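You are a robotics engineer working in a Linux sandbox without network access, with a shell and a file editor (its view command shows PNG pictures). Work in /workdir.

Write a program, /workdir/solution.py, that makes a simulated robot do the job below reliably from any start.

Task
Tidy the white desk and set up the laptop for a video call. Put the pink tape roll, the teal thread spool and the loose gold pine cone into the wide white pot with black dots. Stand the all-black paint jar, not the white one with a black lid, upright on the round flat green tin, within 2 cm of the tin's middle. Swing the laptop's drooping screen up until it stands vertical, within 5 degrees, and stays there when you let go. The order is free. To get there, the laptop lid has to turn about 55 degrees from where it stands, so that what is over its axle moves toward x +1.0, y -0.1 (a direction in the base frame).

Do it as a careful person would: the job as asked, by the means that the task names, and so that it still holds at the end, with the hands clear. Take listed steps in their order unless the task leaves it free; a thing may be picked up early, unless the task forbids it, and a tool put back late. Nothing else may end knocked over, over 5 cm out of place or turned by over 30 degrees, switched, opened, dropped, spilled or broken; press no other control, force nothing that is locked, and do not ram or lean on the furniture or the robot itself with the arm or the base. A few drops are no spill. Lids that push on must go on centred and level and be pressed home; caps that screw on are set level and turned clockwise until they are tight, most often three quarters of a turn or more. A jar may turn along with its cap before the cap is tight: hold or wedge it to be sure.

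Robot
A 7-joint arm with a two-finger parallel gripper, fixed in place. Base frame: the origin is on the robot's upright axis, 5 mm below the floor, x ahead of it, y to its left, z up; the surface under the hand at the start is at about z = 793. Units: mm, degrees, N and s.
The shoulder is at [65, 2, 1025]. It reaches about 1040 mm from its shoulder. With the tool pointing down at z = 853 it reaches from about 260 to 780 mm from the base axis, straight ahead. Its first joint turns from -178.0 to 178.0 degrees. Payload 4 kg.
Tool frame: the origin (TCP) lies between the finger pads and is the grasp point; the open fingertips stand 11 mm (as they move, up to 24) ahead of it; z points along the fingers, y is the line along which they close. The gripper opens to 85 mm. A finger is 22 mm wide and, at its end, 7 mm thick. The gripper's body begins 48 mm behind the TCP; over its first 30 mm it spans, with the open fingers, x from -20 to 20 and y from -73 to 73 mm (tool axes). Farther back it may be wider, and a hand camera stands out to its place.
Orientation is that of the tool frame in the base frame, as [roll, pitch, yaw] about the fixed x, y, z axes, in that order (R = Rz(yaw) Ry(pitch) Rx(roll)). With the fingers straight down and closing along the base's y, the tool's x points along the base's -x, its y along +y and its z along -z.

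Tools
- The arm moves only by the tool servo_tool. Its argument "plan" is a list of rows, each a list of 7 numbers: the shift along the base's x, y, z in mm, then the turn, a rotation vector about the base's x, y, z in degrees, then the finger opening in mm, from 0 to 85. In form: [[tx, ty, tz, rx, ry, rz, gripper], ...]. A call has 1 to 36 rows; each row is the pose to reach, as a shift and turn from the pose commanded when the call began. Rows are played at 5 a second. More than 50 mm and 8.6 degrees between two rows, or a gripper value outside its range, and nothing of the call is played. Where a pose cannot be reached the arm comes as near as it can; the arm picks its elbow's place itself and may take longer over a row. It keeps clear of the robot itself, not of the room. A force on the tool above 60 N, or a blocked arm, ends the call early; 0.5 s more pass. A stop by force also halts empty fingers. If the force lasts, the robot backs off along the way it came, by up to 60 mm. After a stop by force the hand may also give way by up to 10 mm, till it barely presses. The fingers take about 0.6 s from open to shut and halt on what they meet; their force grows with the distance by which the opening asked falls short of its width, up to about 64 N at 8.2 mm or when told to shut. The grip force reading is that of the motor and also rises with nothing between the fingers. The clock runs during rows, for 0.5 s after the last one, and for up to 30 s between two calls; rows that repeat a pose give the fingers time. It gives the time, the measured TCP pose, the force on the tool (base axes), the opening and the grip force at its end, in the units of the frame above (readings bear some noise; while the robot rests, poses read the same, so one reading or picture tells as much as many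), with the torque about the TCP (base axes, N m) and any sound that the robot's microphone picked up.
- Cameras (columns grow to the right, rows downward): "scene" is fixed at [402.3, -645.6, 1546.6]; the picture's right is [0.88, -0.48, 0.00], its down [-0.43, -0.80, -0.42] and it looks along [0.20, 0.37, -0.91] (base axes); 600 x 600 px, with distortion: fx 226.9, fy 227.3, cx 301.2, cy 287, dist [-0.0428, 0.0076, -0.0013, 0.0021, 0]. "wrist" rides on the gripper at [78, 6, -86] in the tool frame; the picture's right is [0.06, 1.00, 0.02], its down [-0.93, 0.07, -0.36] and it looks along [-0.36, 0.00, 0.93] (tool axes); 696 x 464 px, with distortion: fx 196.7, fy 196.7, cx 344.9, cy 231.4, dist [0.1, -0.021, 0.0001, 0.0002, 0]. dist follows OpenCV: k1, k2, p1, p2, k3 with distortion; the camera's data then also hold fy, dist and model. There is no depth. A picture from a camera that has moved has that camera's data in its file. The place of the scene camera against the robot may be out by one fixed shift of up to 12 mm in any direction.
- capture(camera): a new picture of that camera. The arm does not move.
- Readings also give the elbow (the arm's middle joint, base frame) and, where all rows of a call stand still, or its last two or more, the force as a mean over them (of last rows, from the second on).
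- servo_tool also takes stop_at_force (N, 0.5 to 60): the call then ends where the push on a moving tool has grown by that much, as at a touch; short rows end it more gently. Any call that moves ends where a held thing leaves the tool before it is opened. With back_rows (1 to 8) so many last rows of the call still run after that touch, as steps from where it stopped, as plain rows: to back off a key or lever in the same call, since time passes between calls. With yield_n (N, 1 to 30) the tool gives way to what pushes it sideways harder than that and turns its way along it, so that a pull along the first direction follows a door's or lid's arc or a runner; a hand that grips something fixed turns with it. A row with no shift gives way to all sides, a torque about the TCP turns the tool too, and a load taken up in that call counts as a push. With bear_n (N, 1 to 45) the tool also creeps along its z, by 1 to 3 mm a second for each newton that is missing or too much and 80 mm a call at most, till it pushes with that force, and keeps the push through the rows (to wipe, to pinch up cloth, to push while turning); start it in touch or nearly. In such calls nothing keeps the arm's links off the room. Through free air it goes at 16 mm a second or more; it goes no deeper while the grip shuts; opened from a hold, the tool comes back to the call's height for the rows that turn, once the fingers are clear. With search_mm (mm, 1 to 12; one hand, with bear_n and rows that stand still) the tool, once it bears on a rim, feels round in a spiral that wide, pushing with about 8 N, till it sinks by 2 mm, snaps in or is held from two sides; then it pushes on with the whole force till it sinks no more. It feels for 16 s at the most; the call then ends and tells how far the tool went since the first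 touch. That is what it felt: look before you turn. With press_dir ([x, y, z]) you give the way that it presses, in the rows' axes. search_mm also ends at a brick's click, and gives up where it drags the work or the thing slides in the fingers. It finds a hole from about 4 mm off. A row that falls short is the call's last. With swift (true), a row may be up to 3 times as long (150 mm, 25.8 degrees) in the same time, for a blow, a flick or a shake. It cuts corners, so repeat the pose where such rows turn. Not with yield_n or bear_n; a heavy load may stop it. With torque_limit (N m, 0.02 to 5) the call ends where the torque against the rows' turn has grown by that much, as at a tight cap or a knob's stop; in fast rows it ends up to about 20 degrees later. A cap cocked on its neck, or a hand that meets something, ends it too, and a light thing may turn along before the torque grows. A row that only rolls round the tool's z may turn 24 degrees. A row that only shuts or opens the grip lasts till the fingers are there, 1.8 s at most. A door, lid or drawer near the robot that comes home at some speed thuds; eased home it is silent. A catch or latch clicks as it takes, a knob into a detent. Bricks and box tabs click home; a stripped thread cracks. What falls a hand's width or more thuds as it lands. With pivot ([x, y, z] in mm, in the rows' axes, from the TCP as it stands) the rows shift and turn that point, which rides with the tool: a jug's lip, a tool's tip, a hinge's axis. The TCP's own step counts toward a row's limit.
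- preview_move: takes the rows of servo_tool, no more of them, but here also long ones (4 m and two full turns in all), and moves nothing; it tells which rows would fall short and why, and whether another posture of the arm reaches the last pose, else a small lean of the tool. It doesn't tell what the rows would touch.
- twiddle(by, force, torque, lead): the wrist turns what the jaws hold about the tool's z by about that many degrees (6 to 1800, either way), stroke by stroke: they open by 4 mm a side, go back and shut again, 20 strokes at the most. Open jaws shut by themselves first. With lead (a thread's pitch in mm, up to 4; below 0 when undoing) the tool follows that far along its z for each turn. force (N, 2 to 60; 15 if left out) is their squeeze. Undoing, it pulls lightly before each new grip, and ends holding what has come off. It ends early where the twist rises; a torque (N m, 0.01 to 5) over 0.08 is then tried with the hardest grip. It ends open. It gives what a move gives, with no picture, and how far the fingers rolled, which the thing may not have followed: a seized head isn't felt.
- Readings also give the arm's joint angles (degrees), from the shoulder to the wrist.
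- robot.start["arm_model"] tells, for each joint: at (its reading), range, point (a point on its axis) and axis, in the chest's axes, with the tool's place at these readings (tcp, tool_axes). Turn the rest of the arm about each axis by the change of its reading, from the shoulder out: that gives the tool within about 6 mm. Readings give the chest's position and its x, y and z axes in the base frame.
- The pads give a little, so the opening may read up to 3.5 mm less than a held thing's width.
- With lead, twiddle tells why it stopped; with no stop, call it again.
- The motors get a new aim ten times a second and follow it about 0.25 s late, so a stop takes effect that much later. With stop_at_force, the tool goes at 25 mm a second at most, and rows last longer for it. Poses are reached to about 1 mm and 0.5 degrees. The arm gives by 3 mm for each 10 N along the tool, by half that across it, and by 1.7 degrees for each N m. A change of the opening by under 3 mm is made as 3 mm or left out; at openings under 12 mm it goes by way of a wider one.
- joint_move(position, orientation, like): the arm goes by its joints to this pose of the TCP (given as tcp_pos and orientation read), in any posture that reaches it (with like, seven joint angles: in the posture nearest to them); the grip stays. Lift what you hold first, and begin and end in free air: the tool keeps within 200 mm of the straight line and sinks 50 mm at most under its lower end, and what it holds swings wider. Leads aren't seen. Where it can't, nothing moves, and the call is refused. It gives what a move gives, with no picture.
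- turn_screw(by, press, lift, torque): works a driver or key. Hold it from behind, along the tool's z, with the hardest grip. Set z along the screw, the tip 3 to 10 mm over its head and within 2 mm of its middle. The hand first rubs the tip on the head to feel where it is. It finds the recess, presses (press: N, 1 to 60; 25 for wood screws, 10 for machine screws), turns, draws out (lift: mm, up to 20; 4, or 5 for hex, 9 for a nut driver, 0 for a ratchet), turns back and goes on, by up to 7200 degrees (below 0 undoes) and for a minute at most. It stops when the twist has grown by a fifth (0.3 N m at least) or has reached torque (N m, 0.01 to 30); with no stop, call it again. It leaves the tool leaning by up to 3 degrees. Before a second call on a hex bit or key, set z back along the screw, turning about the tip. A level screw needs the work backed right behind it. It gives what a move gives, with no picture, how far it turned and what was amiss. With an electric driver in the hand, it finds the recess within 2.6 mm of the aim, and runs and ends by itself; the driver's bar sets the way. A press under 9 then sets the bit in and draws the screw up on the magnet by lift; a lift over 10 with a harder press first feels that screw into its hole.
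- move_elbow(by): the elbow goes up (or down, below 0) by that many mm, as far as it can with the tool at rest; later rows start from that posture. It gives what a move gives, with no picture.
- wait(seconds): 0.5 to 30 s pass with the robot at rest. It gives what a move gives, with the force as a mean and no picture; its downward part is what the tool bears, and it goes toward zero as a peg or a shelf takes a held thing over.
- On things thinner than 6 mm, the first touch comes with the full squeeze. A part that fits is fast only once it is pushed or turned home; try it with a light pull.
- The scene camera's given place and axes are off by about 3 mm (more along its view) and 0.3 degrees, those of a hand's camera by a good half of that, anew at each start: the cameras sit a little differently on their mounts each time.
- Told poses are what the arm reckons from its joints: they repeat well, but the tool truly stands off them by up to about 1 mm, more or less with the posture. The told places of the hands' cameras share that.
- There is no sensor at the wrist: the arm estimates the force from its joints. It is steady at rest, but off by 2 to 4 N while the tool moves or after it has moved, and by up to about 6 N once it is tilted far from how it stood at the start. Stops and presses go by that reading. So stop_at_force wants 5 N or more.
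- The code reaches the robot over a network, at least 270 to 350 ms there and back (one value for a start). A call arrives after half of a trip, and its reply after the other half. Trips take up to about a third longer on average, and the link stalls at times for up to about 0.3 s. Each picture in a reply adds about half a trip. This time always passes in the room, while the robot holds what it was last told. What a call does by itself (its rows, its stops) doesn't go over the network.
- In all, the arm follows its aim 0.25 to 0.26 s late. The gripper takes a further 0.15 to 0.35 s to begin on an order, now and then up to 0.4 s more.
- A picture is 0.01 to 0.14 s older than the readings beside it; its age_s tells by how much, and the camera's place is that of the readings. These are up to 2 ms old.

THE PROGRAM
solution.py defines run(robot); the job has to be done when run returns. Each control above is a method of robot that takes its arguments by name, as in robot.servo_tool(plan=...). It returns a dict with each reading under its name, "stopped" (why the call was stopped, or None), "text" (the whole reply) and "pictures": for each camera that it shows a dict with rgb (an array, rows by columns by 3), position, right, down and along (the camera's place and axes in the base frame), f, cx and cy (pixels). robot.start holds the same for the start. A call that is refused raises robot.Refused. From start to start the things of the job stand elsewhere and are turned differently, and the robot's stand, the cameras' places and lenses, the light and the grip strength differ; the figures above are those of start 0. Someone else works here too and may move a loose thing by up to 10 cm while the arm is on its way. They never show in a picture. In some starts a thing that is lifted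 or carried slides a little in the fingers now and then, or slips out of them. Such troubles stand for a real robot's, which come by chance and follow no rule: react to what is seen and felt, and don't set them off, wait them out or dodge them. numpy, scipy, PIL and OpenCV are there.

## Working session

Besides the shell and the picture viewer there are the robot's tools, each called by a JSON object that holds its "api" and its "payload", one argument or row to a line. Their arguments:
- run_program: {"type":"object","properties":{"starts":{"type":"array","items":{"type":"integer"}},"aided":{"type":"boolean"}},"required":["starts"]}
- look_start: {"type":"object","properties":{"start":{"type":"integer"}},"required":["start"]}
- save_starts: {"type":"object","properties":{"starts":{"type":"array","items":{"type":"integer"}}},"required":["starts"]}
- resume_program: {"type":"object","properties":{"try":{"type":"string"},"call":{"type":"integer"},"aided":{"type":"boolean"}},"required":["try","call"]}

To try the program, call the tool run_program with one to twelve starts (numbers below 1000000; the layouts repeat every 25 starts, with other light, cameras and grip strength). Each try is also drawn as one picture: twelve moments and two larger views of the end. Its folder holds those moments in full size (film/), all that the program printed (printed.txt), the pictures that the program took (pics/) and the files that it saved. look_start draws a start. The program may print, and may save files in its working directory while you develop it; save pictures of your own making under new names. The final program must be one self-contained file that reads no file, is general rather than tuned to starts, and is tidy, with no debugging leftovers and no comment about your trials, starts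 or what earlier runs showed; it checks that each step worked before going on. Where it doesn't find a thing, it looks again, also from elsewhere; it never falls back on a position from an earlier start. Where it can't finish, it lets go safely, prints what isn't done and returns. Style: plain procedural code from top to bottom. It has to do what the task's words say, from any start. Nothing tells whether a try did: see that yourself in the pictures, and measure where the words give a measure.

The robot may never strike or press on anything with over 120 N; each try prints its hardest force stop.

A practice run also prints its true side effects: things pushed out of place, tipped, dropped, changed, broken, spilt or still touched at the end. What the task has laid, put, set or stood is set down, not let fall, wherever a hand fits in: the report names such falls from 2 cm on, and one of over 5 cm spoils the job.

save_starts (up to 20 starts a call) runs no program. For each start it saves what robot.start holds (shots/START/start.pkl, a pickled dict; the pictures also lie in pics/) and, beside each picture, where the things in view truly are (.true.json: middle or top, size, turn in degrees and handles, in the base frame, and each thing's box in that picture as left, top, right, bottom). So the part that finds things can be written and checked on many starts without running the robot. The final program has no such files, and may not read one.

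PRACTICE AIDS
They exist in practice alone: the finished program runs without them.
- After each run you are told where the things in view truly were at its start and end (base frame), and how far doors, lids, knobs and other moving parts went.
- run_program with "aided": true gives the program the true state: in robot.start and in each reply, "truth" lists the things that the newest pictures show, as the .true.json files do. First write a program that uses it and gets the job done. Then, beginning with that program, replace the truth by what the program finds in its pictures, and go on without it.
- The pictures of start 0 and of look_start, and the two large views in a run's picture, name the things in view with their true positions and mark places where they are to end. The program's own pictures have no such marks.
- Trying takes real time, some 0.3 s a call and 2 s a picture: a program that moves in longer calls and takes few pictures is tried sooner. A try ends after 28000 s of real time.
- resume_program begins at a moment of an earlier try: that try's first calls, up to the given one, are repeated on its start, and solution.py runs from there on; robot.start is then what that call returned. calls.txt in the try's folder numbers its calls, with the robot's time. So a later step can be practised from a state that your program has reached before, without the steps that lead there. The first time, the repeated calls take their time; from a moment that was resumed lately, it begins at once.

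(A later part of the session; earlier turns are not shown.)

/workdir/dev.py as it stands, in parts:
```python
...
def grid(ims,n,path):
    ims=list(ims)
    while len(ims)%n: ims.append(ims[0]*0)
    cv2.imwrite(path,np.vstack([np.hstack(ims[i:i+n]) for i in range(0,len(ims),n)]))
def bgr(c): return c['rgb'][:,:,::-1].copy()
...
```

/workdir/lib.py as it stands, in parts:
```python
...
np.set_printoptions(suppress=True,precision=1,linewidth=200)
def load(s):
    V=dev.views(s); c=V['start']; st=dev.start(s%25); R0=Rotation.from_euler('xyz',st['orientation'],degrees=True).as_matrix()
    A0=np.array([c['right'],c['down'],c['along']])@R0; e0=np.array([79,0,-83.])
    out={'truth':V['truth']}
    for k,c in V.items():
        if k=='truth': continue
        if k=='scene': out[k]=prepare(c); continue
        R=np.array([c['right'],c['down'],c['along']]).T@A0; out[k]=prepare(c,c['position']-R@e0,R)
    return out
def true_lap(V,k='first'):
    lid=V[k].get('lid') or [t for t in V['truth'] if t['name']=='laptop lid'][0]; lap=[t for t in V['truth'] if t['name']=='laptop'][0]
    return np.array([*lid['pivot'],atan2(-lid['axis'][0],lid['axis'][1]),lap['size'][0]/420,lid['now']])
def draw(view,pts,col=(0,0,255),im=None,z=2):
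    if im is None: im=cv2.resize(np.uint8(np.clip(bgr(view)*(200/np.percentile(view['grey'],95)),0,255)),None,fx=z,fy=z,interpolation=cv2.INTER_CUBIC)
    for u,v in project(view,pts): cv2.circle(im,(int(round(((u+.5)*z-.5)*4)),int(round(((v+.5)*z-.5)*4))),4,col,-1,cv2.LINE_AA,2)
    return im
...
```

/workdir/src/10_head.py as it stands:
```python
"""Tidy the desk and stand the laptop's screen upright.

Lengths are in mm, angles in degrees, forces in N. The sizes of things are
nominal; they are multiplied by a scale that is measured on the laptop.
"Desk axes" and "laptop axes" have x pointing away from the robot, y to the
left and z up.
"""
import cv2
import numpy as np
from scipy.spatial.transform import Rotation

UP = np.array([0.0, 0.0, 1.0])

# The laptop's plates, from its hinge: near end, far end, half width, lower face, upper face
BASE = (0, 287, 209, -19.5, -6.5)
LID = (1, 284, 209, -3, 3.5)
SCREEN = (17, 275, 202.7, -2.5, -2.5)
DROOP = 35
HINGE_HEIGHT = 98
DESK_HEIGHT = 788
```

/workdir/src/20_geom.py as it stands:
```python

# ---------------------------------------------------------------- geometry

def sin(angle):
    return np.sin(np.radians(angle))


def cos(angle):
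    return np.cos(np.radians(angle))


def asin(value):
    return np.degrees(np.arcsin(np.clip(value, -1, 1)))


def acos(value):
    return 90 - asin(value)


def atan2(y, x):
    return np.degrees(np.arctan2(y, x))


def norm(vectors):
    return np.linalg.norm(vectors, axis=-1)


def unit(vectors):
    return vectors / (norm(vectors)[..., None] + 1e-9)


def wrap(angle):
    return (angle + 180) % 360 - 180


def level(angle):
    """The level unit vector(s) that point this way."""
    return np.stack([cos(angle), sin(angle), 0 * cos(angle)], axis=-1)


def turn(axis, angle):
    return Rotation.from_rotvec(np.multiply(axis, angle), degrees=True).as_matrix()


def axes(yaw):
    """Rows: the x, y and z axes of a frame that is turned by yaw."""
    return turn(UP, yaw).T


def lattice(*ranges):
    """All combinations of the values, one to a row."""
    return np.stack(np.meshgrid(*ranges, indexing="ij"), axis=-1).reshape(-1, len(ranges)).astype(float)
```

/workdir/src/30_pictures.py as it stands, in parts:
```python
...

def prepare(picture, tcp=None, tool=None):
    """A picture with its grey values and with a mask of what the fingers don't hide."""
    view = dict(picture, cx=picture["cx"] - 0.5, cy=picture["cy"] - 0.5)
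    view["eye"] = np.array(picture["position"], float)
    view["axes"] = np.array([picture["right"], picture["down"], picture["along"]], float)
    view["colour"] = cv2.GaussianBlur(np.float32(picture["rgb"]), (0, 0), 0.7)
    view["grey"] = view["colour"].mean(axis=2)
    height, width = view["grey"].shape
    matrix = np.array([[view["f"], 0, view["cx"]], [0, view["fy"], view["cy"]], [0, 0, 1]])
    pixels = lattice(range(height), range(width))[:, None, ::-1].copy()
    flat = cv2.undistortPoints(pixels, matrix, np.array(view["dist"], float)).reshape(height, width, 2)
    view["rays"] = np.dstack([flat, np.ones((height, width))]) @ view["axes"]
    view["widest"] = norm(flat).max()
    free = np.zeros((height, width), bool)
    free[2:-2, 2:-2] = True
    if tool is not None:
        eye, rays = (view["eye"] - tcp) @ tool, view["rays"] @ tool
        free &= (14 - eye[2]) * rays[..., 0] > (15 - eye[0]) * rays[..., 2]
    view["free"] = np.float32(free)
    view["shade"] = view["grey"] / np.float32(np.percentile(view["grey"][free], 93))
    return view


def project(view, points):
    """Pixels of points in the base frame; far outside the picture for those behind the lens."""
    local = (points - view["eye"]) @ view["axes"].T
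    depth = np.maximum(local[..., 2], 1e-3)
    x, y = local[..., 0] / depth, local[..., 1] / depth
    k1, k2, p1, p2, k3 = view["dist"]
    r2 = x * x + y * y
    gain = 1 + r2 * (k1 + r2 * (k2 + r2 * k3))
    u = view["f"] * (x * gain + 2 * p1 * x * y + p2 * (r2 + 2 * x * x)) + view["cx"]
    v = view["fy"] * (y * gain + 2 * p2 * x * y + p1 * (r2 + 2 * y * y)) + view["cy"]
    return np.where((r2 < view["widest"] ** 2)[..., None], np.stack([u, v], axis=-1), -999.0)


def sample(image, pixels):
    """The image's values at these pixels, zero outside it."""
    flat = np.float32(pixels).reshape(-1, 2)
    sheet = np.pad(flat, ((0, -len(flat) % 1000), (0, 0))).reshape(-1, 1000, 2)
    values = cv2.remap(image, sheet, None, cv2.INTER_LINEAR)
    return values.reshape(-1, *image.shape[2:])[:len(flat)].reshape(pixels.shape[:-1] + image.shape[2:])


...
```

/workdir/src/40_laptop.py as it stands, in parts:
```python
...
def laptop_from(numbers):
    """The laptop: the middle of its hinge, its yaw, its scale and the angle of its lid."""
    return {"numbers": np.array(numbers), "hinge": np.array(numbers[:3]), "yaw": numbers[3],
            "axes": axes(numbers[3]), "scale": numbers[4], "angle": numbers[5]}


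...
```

```bash
cd /workdir && cat >> lib.py <<'E'
NAMES={'tape':'paper tape roll','spool':'thread spool','cone':'pine cone','jar':'chalk paint pot','tin':'wax tin','pot':'polka dot pot'}
def true_thing(V,n):
    o=true_lap(V)
    return min([t for t in V['truth'] if t['name']==NAMES[n]],key=lambda t:norm(axes(o[3])@(t['centre']-o[:3])-[-400,400,-70]))
E
cat > t8.py <<'E'
from lib import *
np.set_printoptions(precision=2)
for n in ('tape','spool','cone','jar','tin','tinside','desk'):
  print(n)
  for s in (228,204,220,208,211,215,201,203,205,210):
    V=load(s); t=true_thing(V,{'tinside':'tin','desk':'tape'}.get(n,n)); c=np.array(t['centre']); sc=true_lap(V)[4]; out=[]
    for k in('t1','t2','lapR'):
        v=V[k]; white=np.median(v['colour'][(v['shade']>.75)&(v['free']>0)],axis=0); e=unit((v['eye']-c)*[1,1,0])
        ring=level(np.arange(0,360,20.))
        P={'tape':c+ring*19.5*sc+UP*8*sc,'spool':c+e*13*sc+UP*np.linspace(-20,5,8)[:,None],'cone':c+ring*14,'jar':c+ring*20+UP*38*sc,'tin':np.vstack([c+ring*40+UP*24*sc,c+ring*20+UP*24*sc]),'tinside':c+e*53*sc+UP*np.linspace(-16,0,8)[:,None],'desk':c+ring*42-UP*8}[n]
        if n in('spool','tinside') and norm((v['eye']-c)[:2])<130: continue
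        px=project(v,P); ok=sample(v['free'],px)>.9
        out+=list(sample(v['colour'],px)[ok]/white)
    if not out: continue
    o=np.array(out)+.04; F=np.c_[np.log(o[:,0]/o[:,1]),np.log(o[:,1]/o[:,2]),o.mean(1)-.04]
    print('  ',s,*np.percentile(F,[5,50,95],axis=0).T)
E
python t8.py
```

```text
tape
   228 [0.37 0.43 0.45] [-0.22 -0.21 -0.18] [0.59 0.83 0.94]
   204 [0.3  0.41 0.48] [-0.24 -0.19 -0.15] [0.53 0.85 1.  ]
   220 [0.23 0.35 0.38] [-0.19 -0.18 -0.12] [0.73 0.86 0.98]
   208 [0.32 0.39 0.41] [-0.17 -0.16 -0.13] [0.67 0.96 1.17]
   211 [0.29 0.38 0.4 ] [-0.2  -0.18 -0.14] [0.73 0.87 0.92]
   215 [0.37 0.43 0.46] [-0.25 -0.24 -0.21] [0.57 0.92 0.99]
   201 [0.35 0.41 0.45] [-0.31 -0.27 -0.21] [0.52 0.9  0.97]
   203 [0.17 0.41 0.49] [-0.22 -0.19 -0.07] [0.53 0.97 1.12]
   205 [-0.04  0.47  0.49] [-0.26 -0.25 -0.04] [0.26 0.86 0.89]
   210 [0.43 0.47 0.51] [-0.21 -0.19 -0.17] [0.62 0.72 0.98]
spool
   228 [-0.89 -0.75 -0.24] [0.01 0.03 0.04] [0.18 0.19 0.3 ]
   204 [-1.15 -0.97 -0.71] [-0.05 -0.03  0.01] [0.26 0.3  0.31]
   220 [-0.73 -0.66 -0.23] [-0.03 -0.03 -0.02] [0.15 0.16 0.27]
   208 [-0.77 -0.69 -0.5 ] [-0.08 -0.07 -0.06] [0.23 0.26 0.28]
   211 [-1.   -0.89 -0.13] [0.04 0.07 0.09] [0.23 0.31 0.71]
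   215 [-1.12 -1.   -0.21] [0.03 0.07 0.09] [0.19 0.32 0.46]
   201 [-1.04 -0.94 -0.8 ] [0.01 0.03 0.04] [0.16 0.18 0.21]
   203 [-1.09 -1.02 -0.96] [0.02 0.03 0.04] [0.12 0.16 0.19]
   205 [-0.94 -0.91 -0.77] [-0.03 -0.02 -0.01] [0.1  0.11 0.13]
   210 [-0.92 -0.66 -0.02] [-0.03 -0.01  0.04] [0.27 0.32 0.7 ]
cone
   228 [0.25 0.3  0.35] [0.69 0.81 0.94] [0.26 0.36 0.51]
   204 [0.24 0.3  0.39] [0.91 1.14 1.43] [0.18 0.33 0.63]
   220 [0.21 0.25 0.3 ] [0.71 0.83 0.98] [0.2  0.35 0.63]
   208 [0.21 0.26 0.31] [0.78 1.   1.21] [0.23 0.31 0.45]
   211 [0.26 0.3  0.38] [0.79 0.92 1.05] [0.21 0.34 0.63]
   215 [0.28 0.33 0.39] [0.9  1.04 1.28] [0.22 0.35 0.57]
   201 [0.2  0.29 0.4 ] [0.12 0.76 0.88] [0.17 0.3  0.53]
   203 [0.29 0.37 0.47] [0.71 0.82 0.95] [0.14 0.3  0.55]
   205 [0.27 0.34 0.49] [0.77 0.94 1.09] [0.11 0.27 0.51]
   210 [0.21 0.3  0.4 ] [0.73 0.96 1.19] [0.16 0.28 0.62]
jar
   228 [-0.05 -0.03 -0.01] [-0.13 -0.1  -0.08] [0.28 0.33 0.4 ]
   204 [-0.07 -0.03  0.05] [-0.08 -0.04  0.02] [0.07 0.22 0.29]
   220 [-0.11 -0.03 -0.01] [-0.11 -0.08 -0.04] [0.23 0.28 0.36]
   208 [-0.02  0.02  0.04] [-0.05 -0.03  0.04] [0.09 0.23 0.26]
   211 [-0.06 -0.05 -0.03] [-0.08 -0.07 -0.06] [0.25 0.31 0.38]
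   215 [-0.07 -0.04  0.03] [-0.06 -0.04  0.  ] [0.08 0.23 0.27]
   201 [-0.11 -0.08 -0.05] [-0.15 -0.12 -0.05] [0.12 0.26 0.51]
   203 [-0.05 -0.03 -0.  ] [-0.06 -0.04 -0.  ] [0.14 0.23 0.27]
   205 [-0.08 -0.03  0.01] [-0.11 -0.09 -0.06] [0.07 0.22 0.31]
   210 [-0.03  0.    0.03] [-0.08 -0.04  0.03] [0.1  0.24 0.55]
tin
   228 [0.03 0.05 0.12] [0.1  0.15 0.24] [0.49 0.56 0.93]
   204 [0.05 0.07 0.1 ] [0.15 0.21 0.26] [0.41 0.5  0.57]
   220 [0.03 0.05 0.08] [0.11 0.15 0.21] [0.4  0.47 0.62]
   208 [0.04 0.07 0.11] [0.12 0.17 0.22] [0.46 0.55 0.64]
   211 [0.01 0.04 0.07] [0.14 0.18 0.25] [0.39 0.46 0.57]
   215 [0.06 0.08 0.12] [0.13 0.16 0.21] [0.44 0.51 0.66]
   201 [0.07 0.08 0.09] [0.19 0.21 0.23] [0.48 0.49 0.51]
   203 [0.04 0.08 0.13] [0.14 0.18 0.27] [0.43 0.51 0.65]
   205 [0.02 0.05 0.09] [0.11 0.14 0.2 ] [0.37 0.43 0.57]
   210 [0.03 0.06 0.14] [0.16 0.21 0.32] [0.41 0.5  0.65]
tinside
   228 [-0.67 -0.42 -0.08] [0.01 0.09 0.14] [0.33 0.34 0.61]
   204 [-0.77 -0.39 -0.07] [0.03 0.1  0.13] [0.28 0.32 0.41]
   220 [-0.65 -0.4  -0.25] [0.01 0.09 0.13] [0.26 0.29 0.37]
   208 [-0.51 -0.36 -0.02] [-0.01  0.01  0.02] [0.3  0.35 0.54]
   211 [-0.78 -0.44 -0.07] [0.01 0.07 0.11] [0.25 0.28 0.36]
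   215 [-0.67 -0.39 -0.04] [-0.    0.05  0.13] [0.28 0.33 0.49]
   201 [-0.78 -0.76 -0.51] [0.05 0.11 0.11] [0.27 0.29 0.35]
   203 [-0.76 -0.48 -0.23] [0.08 0.12 0.13] [0.3  0.31 0.4 ]
   205 [-0.8  -0.67 -0.51] [0.05 0.06 0.08] [0.23 0.25 0.27]
   210 [-0.76 -0.43 -0.16] [0.01 0.08 0.11] [0.26 0.33 0.48]
desk
   228 [-0.    0.    0.01] [-0.02 -0.    0.01] [0.67 1.   1.06]
   204 [-0.02 -0.    0.04] [-0.02 -0.01  0.07] [0.71 1.07 1.21]
   220 [-0.03 -0.    0.07] [-0.03 -0.01  0.1 ] [0.54 1.04 1.18]
   208 [-0.01 -0.    0.02] [-0.02 -0.    0.01] [0.73 1.01 1.32]
   211 [-0.    0.    0.03] [-0.01  0.    0.03] [0.78 1.07 1.22]
   215 [-0.02 -0.01  0.01] [-0.04 -0.01  0.  ] [0.58 1.03 1.21]
   201 [-0.01  0.02  0.07] [-0.06  0.    0.08] [0.49 1.01 1.09]
   203 [-0.01  0.    0.02] [-0.02 -0.    0.01] [0.61 1.01 1.19]
   205 [-0.04 -0.01  0.01] [-0.07 -0.    0.  ] [0.25 0.95 1.  ]
   210 [-0.    0.01  0.03] [-0.01  0.    0.17] [0.76 0.99 1.19]
```

```bash
cd /workdir && python - <<'E'
import re
p='src/30_pictures.py'; s=open(p).read()
a=s.index('def prepare'); b=s.index('def project')
s=s[:a]+'''def ramp(value, none, full):
    return np.clip((value - none) / (full - none), 0, 1)


def tints(view):
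    """How much each pixel looks like each kind of thing, with the desk taken as white."""
    white = np.median(view["colour"][view["shade"] * view["free"] > 0.75], axis=0)
    red, green, blue = np.moveaxis(view["colour"] / white + 0.04, 2, 0)
    reddish, yellowish, light = np.log(red / green), np.log(green / blue), (red + green + blue) / 3
    teal = ramp(reddish, -0.15, -0.35) * ramp(np.abs(yellowish), 0.35, 0.25)
    brass = ramp(np.abs(yellowish - 0.24), 0.19, 0.13) * ramp(np.abs(reddish - 0.07), 0.16, 0.1)
    ground = cv2.morphologyEx(light, cv2.MORPH_CLOSE, cv2.getStructuringElement(cv2.MORPH_ELLIPSE, (13, 13)))
    _, labels, blobs, _ = cv2.connectedComponentsWithStats(np.uint8((light < 0.75 * ground) | (light < 0.35)))
    dots = (blobs[:, 2:4].max(axis=1) < 25)[labels] & (ground > 0.5) & (np.hypot(reddish, yellowish) < 0.15)
    return {"tape": ramp(reddish, 0.12, 0.28) * ramp(yellowish, -0.03, -0.12),
            "spool": teal,
            "cone": ramp(yellowish, 0.28, 0.5) * ramp(reddish, 0.03, 0.15),
            "jar": ramp(light, 0.54, 0.4) * ramp(np.hypot(reddish, yellowish + 0.05), 0.25, 0.17),
            "tin": np.maximum(brass * ramp(light, 1.0, 0.8), teal),
            "pot": cv2.dilate(np.float32(dots), np.ones((7, 7)))}


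def prepare(picture, tcp=None, tool=None, boxes=()):
    """A picture with its shades, its tints and a mask of what the boxes (in the tool frame) leave free."""
    view = dict(picture, cx=picture["cx"] - 0.5, cy=picture["cy"] - 0.5)
    view["eye"] = np.array(picture["position"], float)
    view["axes"] = np.array([picture["right"], picture["down"], picture["along"]], float)
    view["colour"] = cv2.GaussianBlur(np.float32(picture["rgb"]), (0, 0), 0.7)
    grey = view["colour"].mean(axis=2)
    matrix = np.array([[view["f"], 0, view["cx"]], [0, view["fy"], view["cy"]], [0, 0, 1]])
    pixels = lattice(range(grey.shape[0]), range(grey.shape[1]))[:, None, ::-1].copy()
    flat = cv2.undistortPoints(pixels, matrix, np.array(view["dist"], float)).reshape(*grey.shape, 2)
    view["widest"] = norm(flat).max()
    view["free"] = np.pad(np.ones_like(grey[4:, 4:]), 2)
    for box in boxes:
        rays = np.dstack([flat, np.ones(grey.shape)]) @ (view["axes"] @ tool)
        low, high = ((corner - (view["eye"] - tcp) @ tool) / (rays + 1e-9) for corner in np.array(box))
        view["free"] *= np.minimum(low, high).max(axis=2) > np.maximum(low, high).min(axis=2)
    bright = np.float32(np.percentile(grey[view["free"] > 0], 93) + 1)
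    view["shade"], view["colour"] = grey / bright, view["colour"] / bright
    view["tints"] = tints(view)
    return view


'''+s[b:]
open(p,'w').write(s)
p='src/10_head.py'; s=open(p).read()
s+='''
# Each thing as a stack of cylinders: bottom, top, radius
SHAPES = {"tape": [(0, 16, 24)],
          "spool": [(0, 59, 14.5)],
          "cone": [(0, 38, 24), (38, 54, 19), (54, 67, 11)],
          "jar": [(0, 60, 32.5), (60, 79, 29)],
          "tin": [(0, 48, 54)],
          "pot": [(0, 44, 68), (44, 88, 72), (88, 132, 77)]}
TAPE_HOLE = 15
'''
open(p,'w').write(s)
p='lib.py'; s=open(p).read()
s=s.replace("prepare(c,c['position']-R@e0,R)","prepare(c,c['position']-R@e0,R,[[(-22,-80,-90),(22,80,-22)],[(-15,33,-35),(15,68,14)],[(-15,-68,-35),(15,-33,14)]])").replace("view['grey']","view['rgb']").replace("def load(s):","def load(s,keys=None):").replace("if k=='truth': continue","if k=='truth' or (keys and k not in keys and k!='first'): continue")
open(p,'w').write(s)
E
cat > src/50_things.py <<'E'

# ---------------------------------------------------------------- finding the other things

def pass_cylinder(starts, rays, axis, bottom, top):
    """How far from an axis the rays are where they enter, where they come nearest and where they leave.

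    Only the stretch between two heights along the axis counts."""
    height, climb = starts @ axis, rays @ axis + 1e-9
    starts, rays = starts - height[..., None] * axis, rays - climb[..., None] * axis
    first, last = np.sort([(bottom - height) / climb, (top - height) / climb], axis=0)
    square, cross, rest = np.sum(rays * rays, axis=-1), np.sum(rays * starts, axis=-1), np.sum(starts * starts, axis=-1)
    nearest = np.clip(-cross / (square + 1e-9), first, last)
    return [np.sqrt(np.abs(rest + travel * (2 * cross + travel * square))) for travel in (first, nearest, last)]


def likeness(views, kind, scale, middles, axis, probes):
    """How well a thing at each of these places matches its tint in the views; 1 at best."""
    shape = scale * (SHAPES[kind] - np.array([0.5, 0.5, 0]) * SHAPES[kind][-1][1])
    border = 4 + 0.25 * shape[:, 2].max()
    marks = np.linspace(-1, 1, probes) * (np.hypot(shape[0, 0], shape[:, 2].max()) + border)
    pattern, blur = lattice(marks, marks), (marks[1] - marks[0]) / 2
    found, expected = 0, 0.03 * len(pattern)
    for view in views:
        sight = (middles - view["eye"])[:, None]
        across = unit(np.cross(sight, view["axes"][1]))
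        rays = sight + pattern[:, :1] * across + pattern[:, 1:] * np.cross(unit(sight), across)
        tinted = around = 0
        for bottom, top, radius in shape:
            first, nearest, last = pass_cylinder(-sight, rays, axis, bottom, top)
            tinted = np.maximum(tinted, ramp(nearest - radius, blur, -blur))
        nearest = pass_cylinder(-sight, rays, axis, -top - border, top + border)[1]
        around = ramp(nearest - shape[:, 2].max() - border, blur, -blur)
        if kind == "tape":
            tinted *= ramp(np.maximum(first, last) - TAPE_HOLE * scale, -blur, blur)
        elif kind in ("spool", "pot"):
            tinted *= ramp(first - radius, -blur, blur)
        pixels = project(view, view["eye"] + rays)
        free = sample(view["free"], pixels)
        found = found + np.sum(free * sample(view["tints"][kind], pixels) * (2 * tinted - around), axis=1)
        expected = expected + np.sum((0.85 * free + 0.15) * tinted, axis=1)
    return found / expected


def spot(views, kind, scale, places):
    """The best match for a thing that rests on one of these places."""
    height, radius = SHAPES[kind][-1][1] * scale, SHAPES[kind][0][2] * scale
    middles = places + UP * height / 2
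    scores = likeness(views, kind, scale, middles, UP, 11)
    for step in (3, 1):
        marks = step * np.arange(-3, 4)
        middles = middles[np.argmax(scores)] + lattice(marks, marks, [0])
        scores = likeness(views, kind, scale, middles, UP, 35)
    return middles[np.argmax(scores)], scores.max()
E
cat > t9.py <<'E'
from lib import *
ims=[]
for s in (228,204,220,208,211,215,201,203,205,210):
    V=load(s,('t1','t2','lapL','lapR','right','pot')); T=true_lap(V); sc=T[4]; D=axes(T[3]); o=T[:3].copy(); o[2]=true_thing(V,'tin')['foot_top_z'][0]; print(s,end=' ')
    t0=time.time()
    for n in NAMES:
        if n=='pot': vs=[V[k] for k in('first','lapR','right')]; places=o+lattice(range(-450,0,12),range(-700,-250,12),[0])*sc@D
        else: vs=[V[k] for k in('t1','t2','lapL','lapR')]; places=o+lattice(range(-460,-60,8),range(100,560,8),[0])*sc@D
        m,score=spot(vs,n,sc,places); c=np.array(true_thing(V,n)['centre'])
        m2,score2=spot(vs,n,sc,places[norm((places-c)[:,:2])>SHAPES[n][0][2]*1.5+15])
        print(n,(m-c)[:2].round().astype(int),'%.2f/%.2f'%(score,score2),end=' ')
    print('%.1f'%(time.time()-t0))
    if s in(228,204,201):
        for k in('first','lapR','right'):
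            v=V[k]; t=v['tints']; im=bgr(v)*0.6*(0.5+0.5*v['free'][...,None]); im[...,2]+=100*t['pot']; ims.append(np.uint8(im))
grid(ims,3,'v/a.png')
E
python t9.py
```

```text
228 tape [1 2] 0.74/0.00 spool [0 0] 0.32/0.13 cone [2 3] 0.78/0.16 jar [2 3] 0.65/0.32 tin [0 3] 0.80/0.23 pot [6 5] 0.41/0.07 7.8
204 tape [-3 -2] 0.73/0.00 spool [-2 -3] 0.49/0.13 cone [-2 -3] 0.77/0.15 jar [ 0 -3] 0.76/0.40 tin [-1 -3] 0.75/0.41 pot [-5  3] 0.45/0.04 6.9
220 tape [ 1 -1] 0.70/0.00 spool [ 1 -1] 0.44/0.13 cone [1 0] 0.79/0.14 jar [3 0] 0.68/0.53 tin [3 0] 0.76/0.33 pot [6 2] 0.36/0.13 7.1
208 tape [2 1] 0.78/0.00 spool [2 0] 0.47/0.13 cone [3 1] 0.79/0.16 jar [3 3] 0.67/0.42 tin [3 4] 0.73/0.46 pot [6 3] 0.46/0.09 6.9
211 tape [0 2] 0.71/0.00 spool [1 1] 0.44/0.13 cone [1 1] 0.79/0.10 jar [1 1] 0.71/0.53 tin [1 1] 0.79/0.50 pot [2 6] 0.43/0.13 6.7
215 tape [0 0] 0.72/0.00 spool [2 1] 0.47/0.13 cone [2 0] 0.77/0.07 jar [1 0] 0.71/0.43 tin [2 2] 0.78/0.39 pot [3 2] 0.51/0.04 6.7
201 tape [0 1] 0.80/0.00 spool [1 2] 0.57/0.14 cone [1 2] 0.76/0.11 jar [3 0] 0.57/0.44 tin [1 5] 0.55/0.11 pot [1 7] 0.47/0.06 6.6
203 tape [-2  0] 0.75/0.00 spool [-2 -1] 0.54/0.18 cone [-2 -1] 0.80/0.28 jar [-1  0] 0.60/0.40 tin [-2  0] 0.82/0.31 pot [-6  5] 0.51/0.05 6.7
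205 tape [0 2] 0.61/0.00 spool [-2  4] 0.56/0.17 cone [0 3] 0.79/0.38 jar [3 2] 0.55/0.33 tin [2 3] 0.79/0.21 pot [ 2 -1] 0.42/0.05 6.7
210 tape [0 0] 0.76/0.00 spool [1 1] 0.49/0.17 cone [1 3] 0.77/0.14 jar [2 2] 0.61/0.41 tin [2 1] 0.81/0.39 pot [ 5 -1] 0.45/0.07 6.7
```

View /workdir/v/a.png

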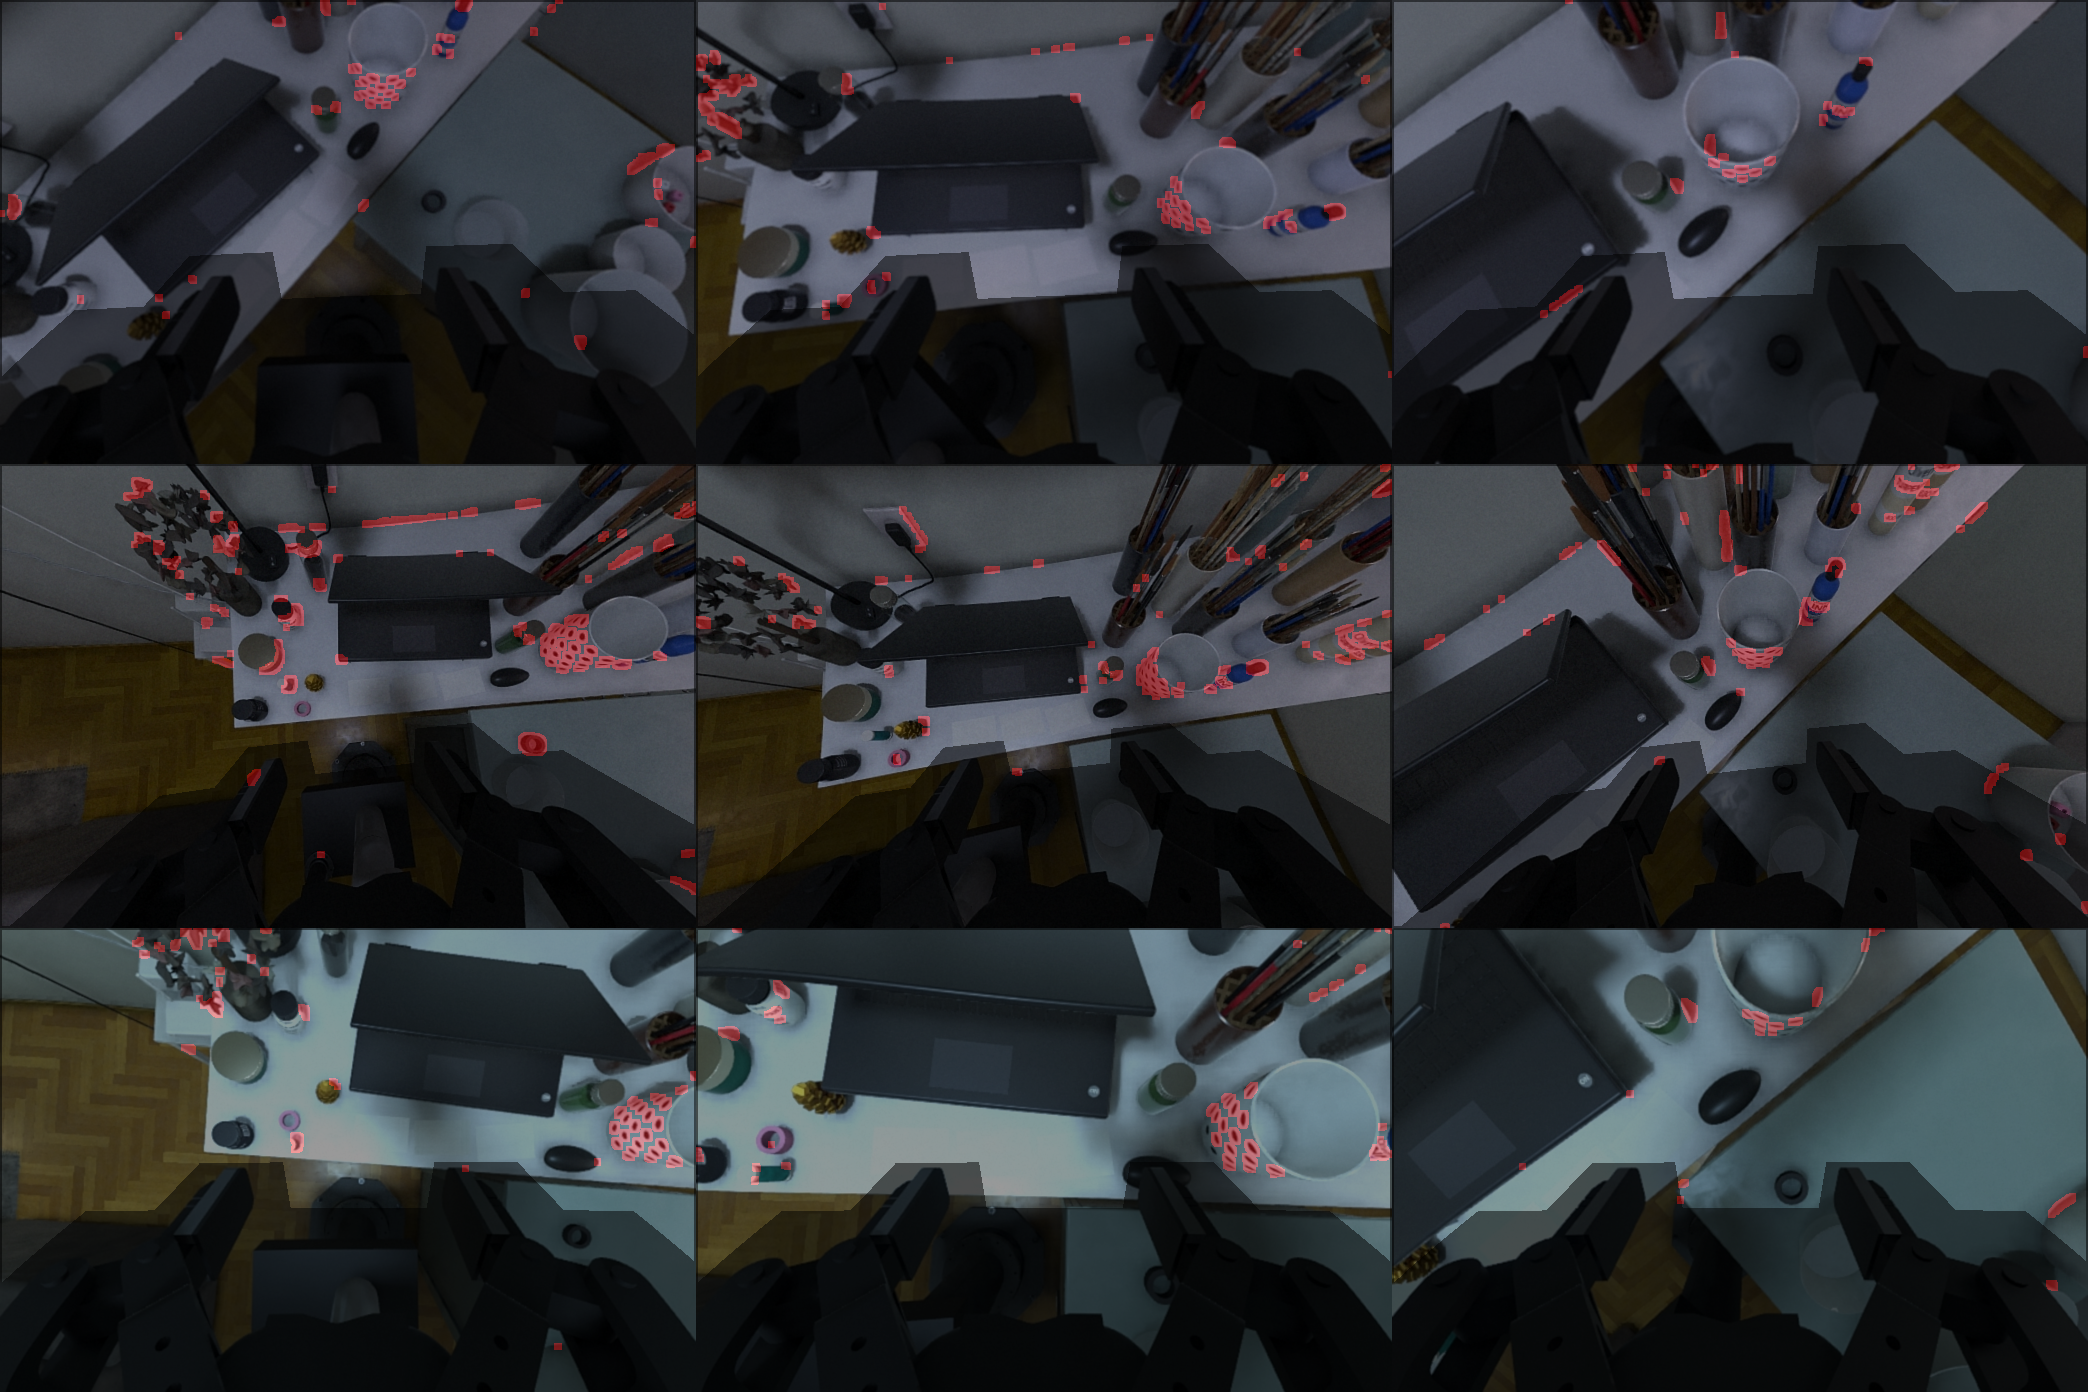

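```bash
cd /workdir && cat > src/50_things.py <<'E'

# ---------------------------------------------------------------- finding the other things

def size(job, kind):
    """The height and radius of a thing that stands upright."""
    return SHAPES[kind][-1][1] * job["scale"], max(tier[2] for tier in SHAPES[kind]) * job["scale"]


def on_desk(job, points):
    """Points in the base frame; given in desk axes from under the hinge, x and y at nominal size."""
    home = job["home"]
    return np.multiply(points, [job["scale"], job["scale"], 1]) @ home["axes"] + [*home["hinge"][:2], job["desk"]]


def pass_cylinder(starts, rays, axis, bottom, top):
    """How far from an axis the rays are where they enter, where they come nearest and where they leave.

    Only the stretch between two heights along the axis counts."""
    height, climb = starts @ axis, rays @ axis + 1e-9
    first, last = np.sort([(bottom - height) / climb, (top - height) / climb], axis=0)
    square, mixed = dot(rays, rays) - climb ** 2, dot(rays, starts) - climb * height
    nearest = np.clip(-mixed / (square + 1e-6), first, last)
    return [np.sqrt(np.abs(dot(starts, starts) - height ** 2 + travel * (2 * mixed + travel * square)))
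            for travel in (first, nearest, last)]


def likeness(job, views, kind, middles, axis, probes):
    """How well a thing at each of these places matches its tint in the views; 1 at best."""
    height, width = size(job, kind)
    border = 4 + width / 4
    marks = np.linspace(-1, 1, probes) * (np.hypot(height / 2, width) + border)
    pattern, blur = lattice(marks, marks), (marks[1] - marks[0]) / 2
    found, expected = 0, 0.01 * len(pattern)
    for view in views:
        sight = (middles - view["eye"])[:, None]
        across = unit(np.cross(sight, view["axes"][1]))
        rays = sight + pattern[:, :1] * across + pattern[:, 1:] * np.cross(unit(sight), across)
        nearest = pass_cylinder(-sight, rays, axis, -height / 2 - border, height / 2 + border)[1]
        around, tinted = ramp(nearest - width - border, blur, -blur), 0
        for bottom, top, radius in np.multiply(SHAPES[kind], job["scale"]):
            first, nearest, last = pass_cylinder(-sight, rays, axis, bottom - height / 2, top - height / 2)
            tinted = np.maximum(tinted, ramp(nearest - radius, blur, -blur))
        if kind == "tape":
            tinted *= ramp(np.maximum(first, last) - TAPE_HOLE * job["scale"], -blur, blur)
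        elif kind in ("spool", "pot"):
            tinted *= ramp(first - radius, -blur, blur)
        pixels = project(view, view["eye"] + rays)
        free = sample(view["free"], pixels)
        found = found + dot(free * sample(view["tints"][kind], pixels), 2 * tinted - around)
        expected = expected + dot(0.85 * free + 0.15, tinted)
    return found / expected


def resting_places(job, kind, points):
    """The points, put on what lies under them (desk, laptop or tin), without those where a thing can't be."""
    laptop, things = job["laptop"], job["things"]
    local = (points - laptop["hinge"]) @ laptop["axes"].T / job["scale"]
    beside = np.maximum(np.abs(local[:, 0] + BASE[1] / 2) - BASE[1] / 2, np.abs(local[:, 1]) - BASE[2])
    heights = np.where(beside < 0, laptop["hinge"][2] + BASE[4], job["desk"])
    possible = (beside > 25) | (kind in SMALL_THINGS)
    if kind != "tin" and "tin" in things:
        beside = norm((points - things["tin"]["middle"])[:, :2]) - size(job, "tin")[1]
        heights[beside < 0] += size(job, "tin")[0]
        possible &= np.abs(beside) > 12
    return np.column_stack([points[:, :2], heights])[possible]


def spot(job, views, kind, points):
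    """The best match for a thing that stands or lies at one of these points: its middle, axis and score."""
    height, radius = size(job, kind)
    places = resting_places(job, kind, points)
    hints = sum(sample(cv2.blur(view["tints"][kind], (31, 31)) * view["free"], project(view, places + UP * height / 2))
                > 0.01 for view in views)
    places = places[hints >= min(len(views), 2)]
    best = {"score": 0}
    poses = [(UP, height / 2, 1)] + [(level(yaw), radius, 0.9) for yaw in range(0, 180, 30) if kind not in FIXTURES]
    for axis, rise, odds in poses if len(places) else ():
        middles = places + UP * rise
        scores = likeness(job, views, kind, middles, axis, 9)
        for step in (3, 1):
            middles = middles[np.argmax(scores)] + step * lattice(range(-2, 3), range(-2, 3), [0])
            scores = odds * likeness(job, views, kind, middles, axis, 35)
        if scores.max() > best["score"]:
            best = {"middle": middles[np.argmax(scores)], "axis": axis, "score": scores.max()}
    return best
E
python - <<'E'
p='/workdir/src/20_geom.py'; s=open(p).read()
s=s.replace('''def norm(vectors):
    return np.linalg.norm(vectors, axis=-1)''','''def dot(first, second):
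    return np.einsum("...i,...i", first, second)


def norm(vectors):
    return np.sqrt(dot(vectors, vectors))''')
open(p,'w').write(s)
p='/workdir/src/10_head.py'; s=open(p).read()
s+='''SMALL_THINGS = ("tape", "cone", "spool")
FIXTURES = ("tin", "pot")
'''
open(p,'w').write(s)
p='/workdir/lib.py'; s=open(p).read()
s=s.replace("[[(-22,-80,-90),(22,80,-22)],[(-15,33,-35),(15,68,14)],[(-15,-68,-35),(15,-33,14)]]","[[(-22,-80,-90),(22,80,-40)],[(-15,33,-45),(15,64,14)],[(-15,-64,-45),(15,-33,14)]]")
open(p,'w').write(s)
E
cat > t9.py <<'E'
from lib import *
ims=[]
for s in (228,204,220,208,211,215,201,203,205,210):
    V=load(s,('t1','t2','lapL','lapR','right','pot')); T=true_lap(V); L=laptop_from(T); job=dict(home=L,laptop=L,scale=T[4],desk=true_thing(V,'tin')['foot_top_z'][0],things={}); print(s,end=' ')
    t0=time.time(); vs=[V[k] for k in('t1','t2','lapL','lapR','right')]; places=on_desk(job,lattice(range(-480,100,10),range(-800,650,10),[0]))
    for n in ('tin','pot','jar','tape','cone','spool'):
        m=spot(job,vs,n,places); c=np.array(true_thing(V,n)['centre']); job['things'][n]=m
        m2=spot(job,vs,n,places[norm((places-c)[:,:2])>SHAPES[n][0][2]*1.5+25])
        print(n,int(norm((m['middle']-c)[:2])),'' if m['axis'][2] else 'LYING','%.2f/%.2f'%(m['score'],m2['score']),(L['axes']@(m2['middle']-T[:3])/T[4])[:2].astype(int) if m2['score']>.3 else '',end=' ')
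    print('%.1f'%(time.time()-t0))
    if s in(211,204,205):
        for k in('t1','t2','lapR'):
            v=V[k]; t=v['tints']; im=bgr(v)*0.6*(0.5+0.5*v['free'][...,None]); im[...,2]+=100*t['jar']; im[...,1]+=100*t['tin']; ims.append(np.uint8(im)[:350])
grid(ims,3,'v/a.png')
E
python t9.py
```

```text
228 tin 4  0.78/0.24  pot 17  0.19/0.14  jar 2  0.64/0.50 [ -78 -611] tape 2  0.74/0.04  cone 3  0.76/0.32 [-411 -776] spool 1  0.39/0.10  10.8
204 tin 3  0.74/0.40 [-54 512] pot 5  0.38/0.06  jar 3  0.74/0.56 [-336 -293] tape 3  0.71/0.08  cone 3  0.75/0.26  spool 2  0.47/0.14  16.4
220 tin 2  0.73/0.30  pot 5  0.34/0.06  jar 2  0.66/0.58 [-327 -305] tape 1  0.69/0.10  cone 1  0.77/0.34 [-401 -788] spool 1  0.42/0.14  16.5
208 tin 4  0.72/0.45 [-57 513] pot 25  0.20/0.05  jar 782  0.58/0.58 [-337 -301] tape 2  0.77/0.05  cone 3  0.77/0.25  spool 2  0.45/0.14  15.2
211 tin 2  0.77/0.48 [-80 512] pot 1068  0.13/0.13  jar 1  0.67/0.56 [-321 -294] tape 1  0.70/0.07  cone 1  0.77/0.24  spool 0  0.43/0.10  13.0
215 tin 3  0.79/0.38 [-78 512] pot 5  0.42/0.04  jar 1  0.69/0.57 [-356 -299] tape 1  0.71/0.11  cone 2  0.75/0.32 [-404 -771] spool 1  0.46/0.15  16.3
201 tin 4  0.54/0.11  pot 755  0.05/0.05  jar 3  0.55/0.45 [-358 -295] tape 1  0.78/0.00  cone 1  0.73/0.21  spool 2  0.54/0.20  7.7
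203 tin 1  0.80/0.31 [-52 504] pot 21  0.25/0.00  jar 6 LYING 0.52/0.51 [-317 -302] tape 1  0.74/0.00  cone 2  0.78/0.26  spool 1  0.50/0.16  8.7
205 tin 3  0.77/0.20  pot 63  0.04/0.05  jar 1080  0.46/0.46 [ -87 -583] tape 1  0.60/0.00  cone 3  0.77/0.36 [-281  567] spool 2  0.55/0.17  9.2
210 tin 1  0.79/0.38 [-55 518] pot 1009  0.04/0.04  jar 2  0.59/0.50 [-336 -306] tape 0  0.74/0.00  cone 2  0.75/0.27  spool 1  0.45/0.11  9.9
```

View /workdir/v/a.png

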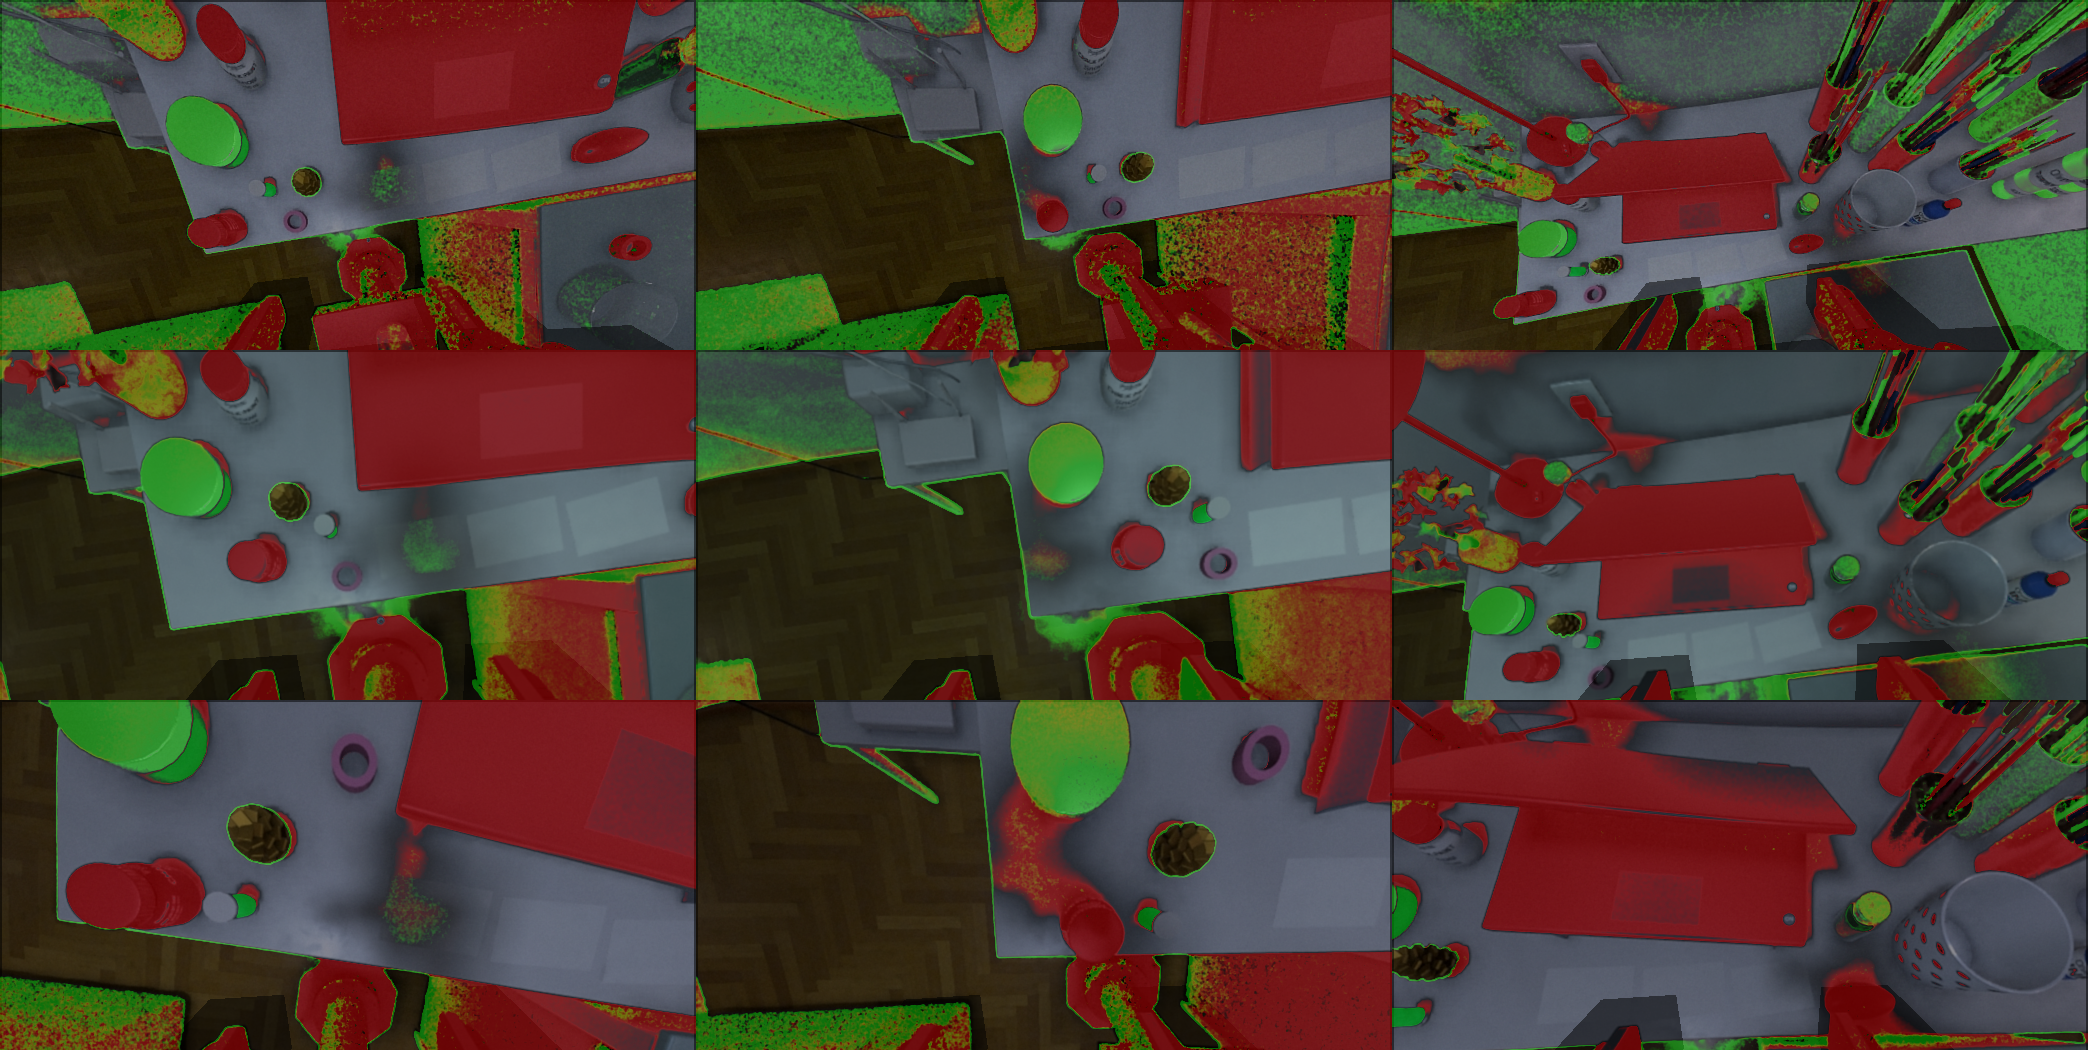

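```bash
cd /workdir && python - <<'E'
p='/workdir/src/30_pictures.py'; s=open(p).read()
s=s.replace('''"jar": ramp(light, 0.54, 0.4) * ramp(np.hypot(reddish, yellowish + 0.05), 0.25, 0.17),''','''"jar": ramp(light + np.maximum(yellowish, -0.06), 0.46, 0.32) * ramp(chroma, 0.3, 0.2),''')
s=s.replace('''    teal = ramp(reddish''','''    chroma = np.hypot(reddish, yellowish)
    teal = ramp(reddish''').replace("(np.hypot(reddish, yellowish) < 0.15)","(chroma < 0.15)")
s=s.replace('''np.ones((7, 7)))}''','''np.ones((7, 7))),
            "desk": ramp(light, 0.45, 0.6) * ramp(chroma, 0.16, 0.1)}''')
open(p,'w').write(s)
E
cat > t10.py <<'E'
from lib import *
def map_clutter(job, views):
    floor = on_desk(job, lattice(range(-450, 50, 10), range(-750, 650, 10), [0]))
    levels = np.arange(10, 300, 10)
    points = floor[:, None] + levels[:, None] * UP
    seen = clear = 0
    for view in views:
        pixels = project(view, points)
        free = sample(view["free"], pixels)
        seen, clear = seen + free, clear + free * sample(view["tints"]["desk"] + view["tints"]["cone"], pixels)
    return np.max(levels * ((seen > 2.5) & (clear < 0.5)), axis=1)
ims=[]
for s in (228,204,220,208,211,215):
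    V=load(s,('t1','t2','lapL','lapR','right','pot')); T=true_lap(V); L=laptop_from(T); job=dict(home=L,laptop=L,scale=T[4],desk=true_thing(V,'tin')['foot_top_z'][0],things={})
    h=map_clutter(job,[V[k] for k in('t1','t2','lapL','lapR','right','first')]).reshape(50,140)[::-1,::-1]
    ims.append(cv2.resize(cv2.applyColorMap(np.uint8(h/300*255),cv2.COLORMAP_TURBO),None,fx=5,fy=5,interpolation=cv2.INTER_NEAREST))
grid(ims,2,'v/a.png')
E
python t10.py
```

```text
(no output)
```

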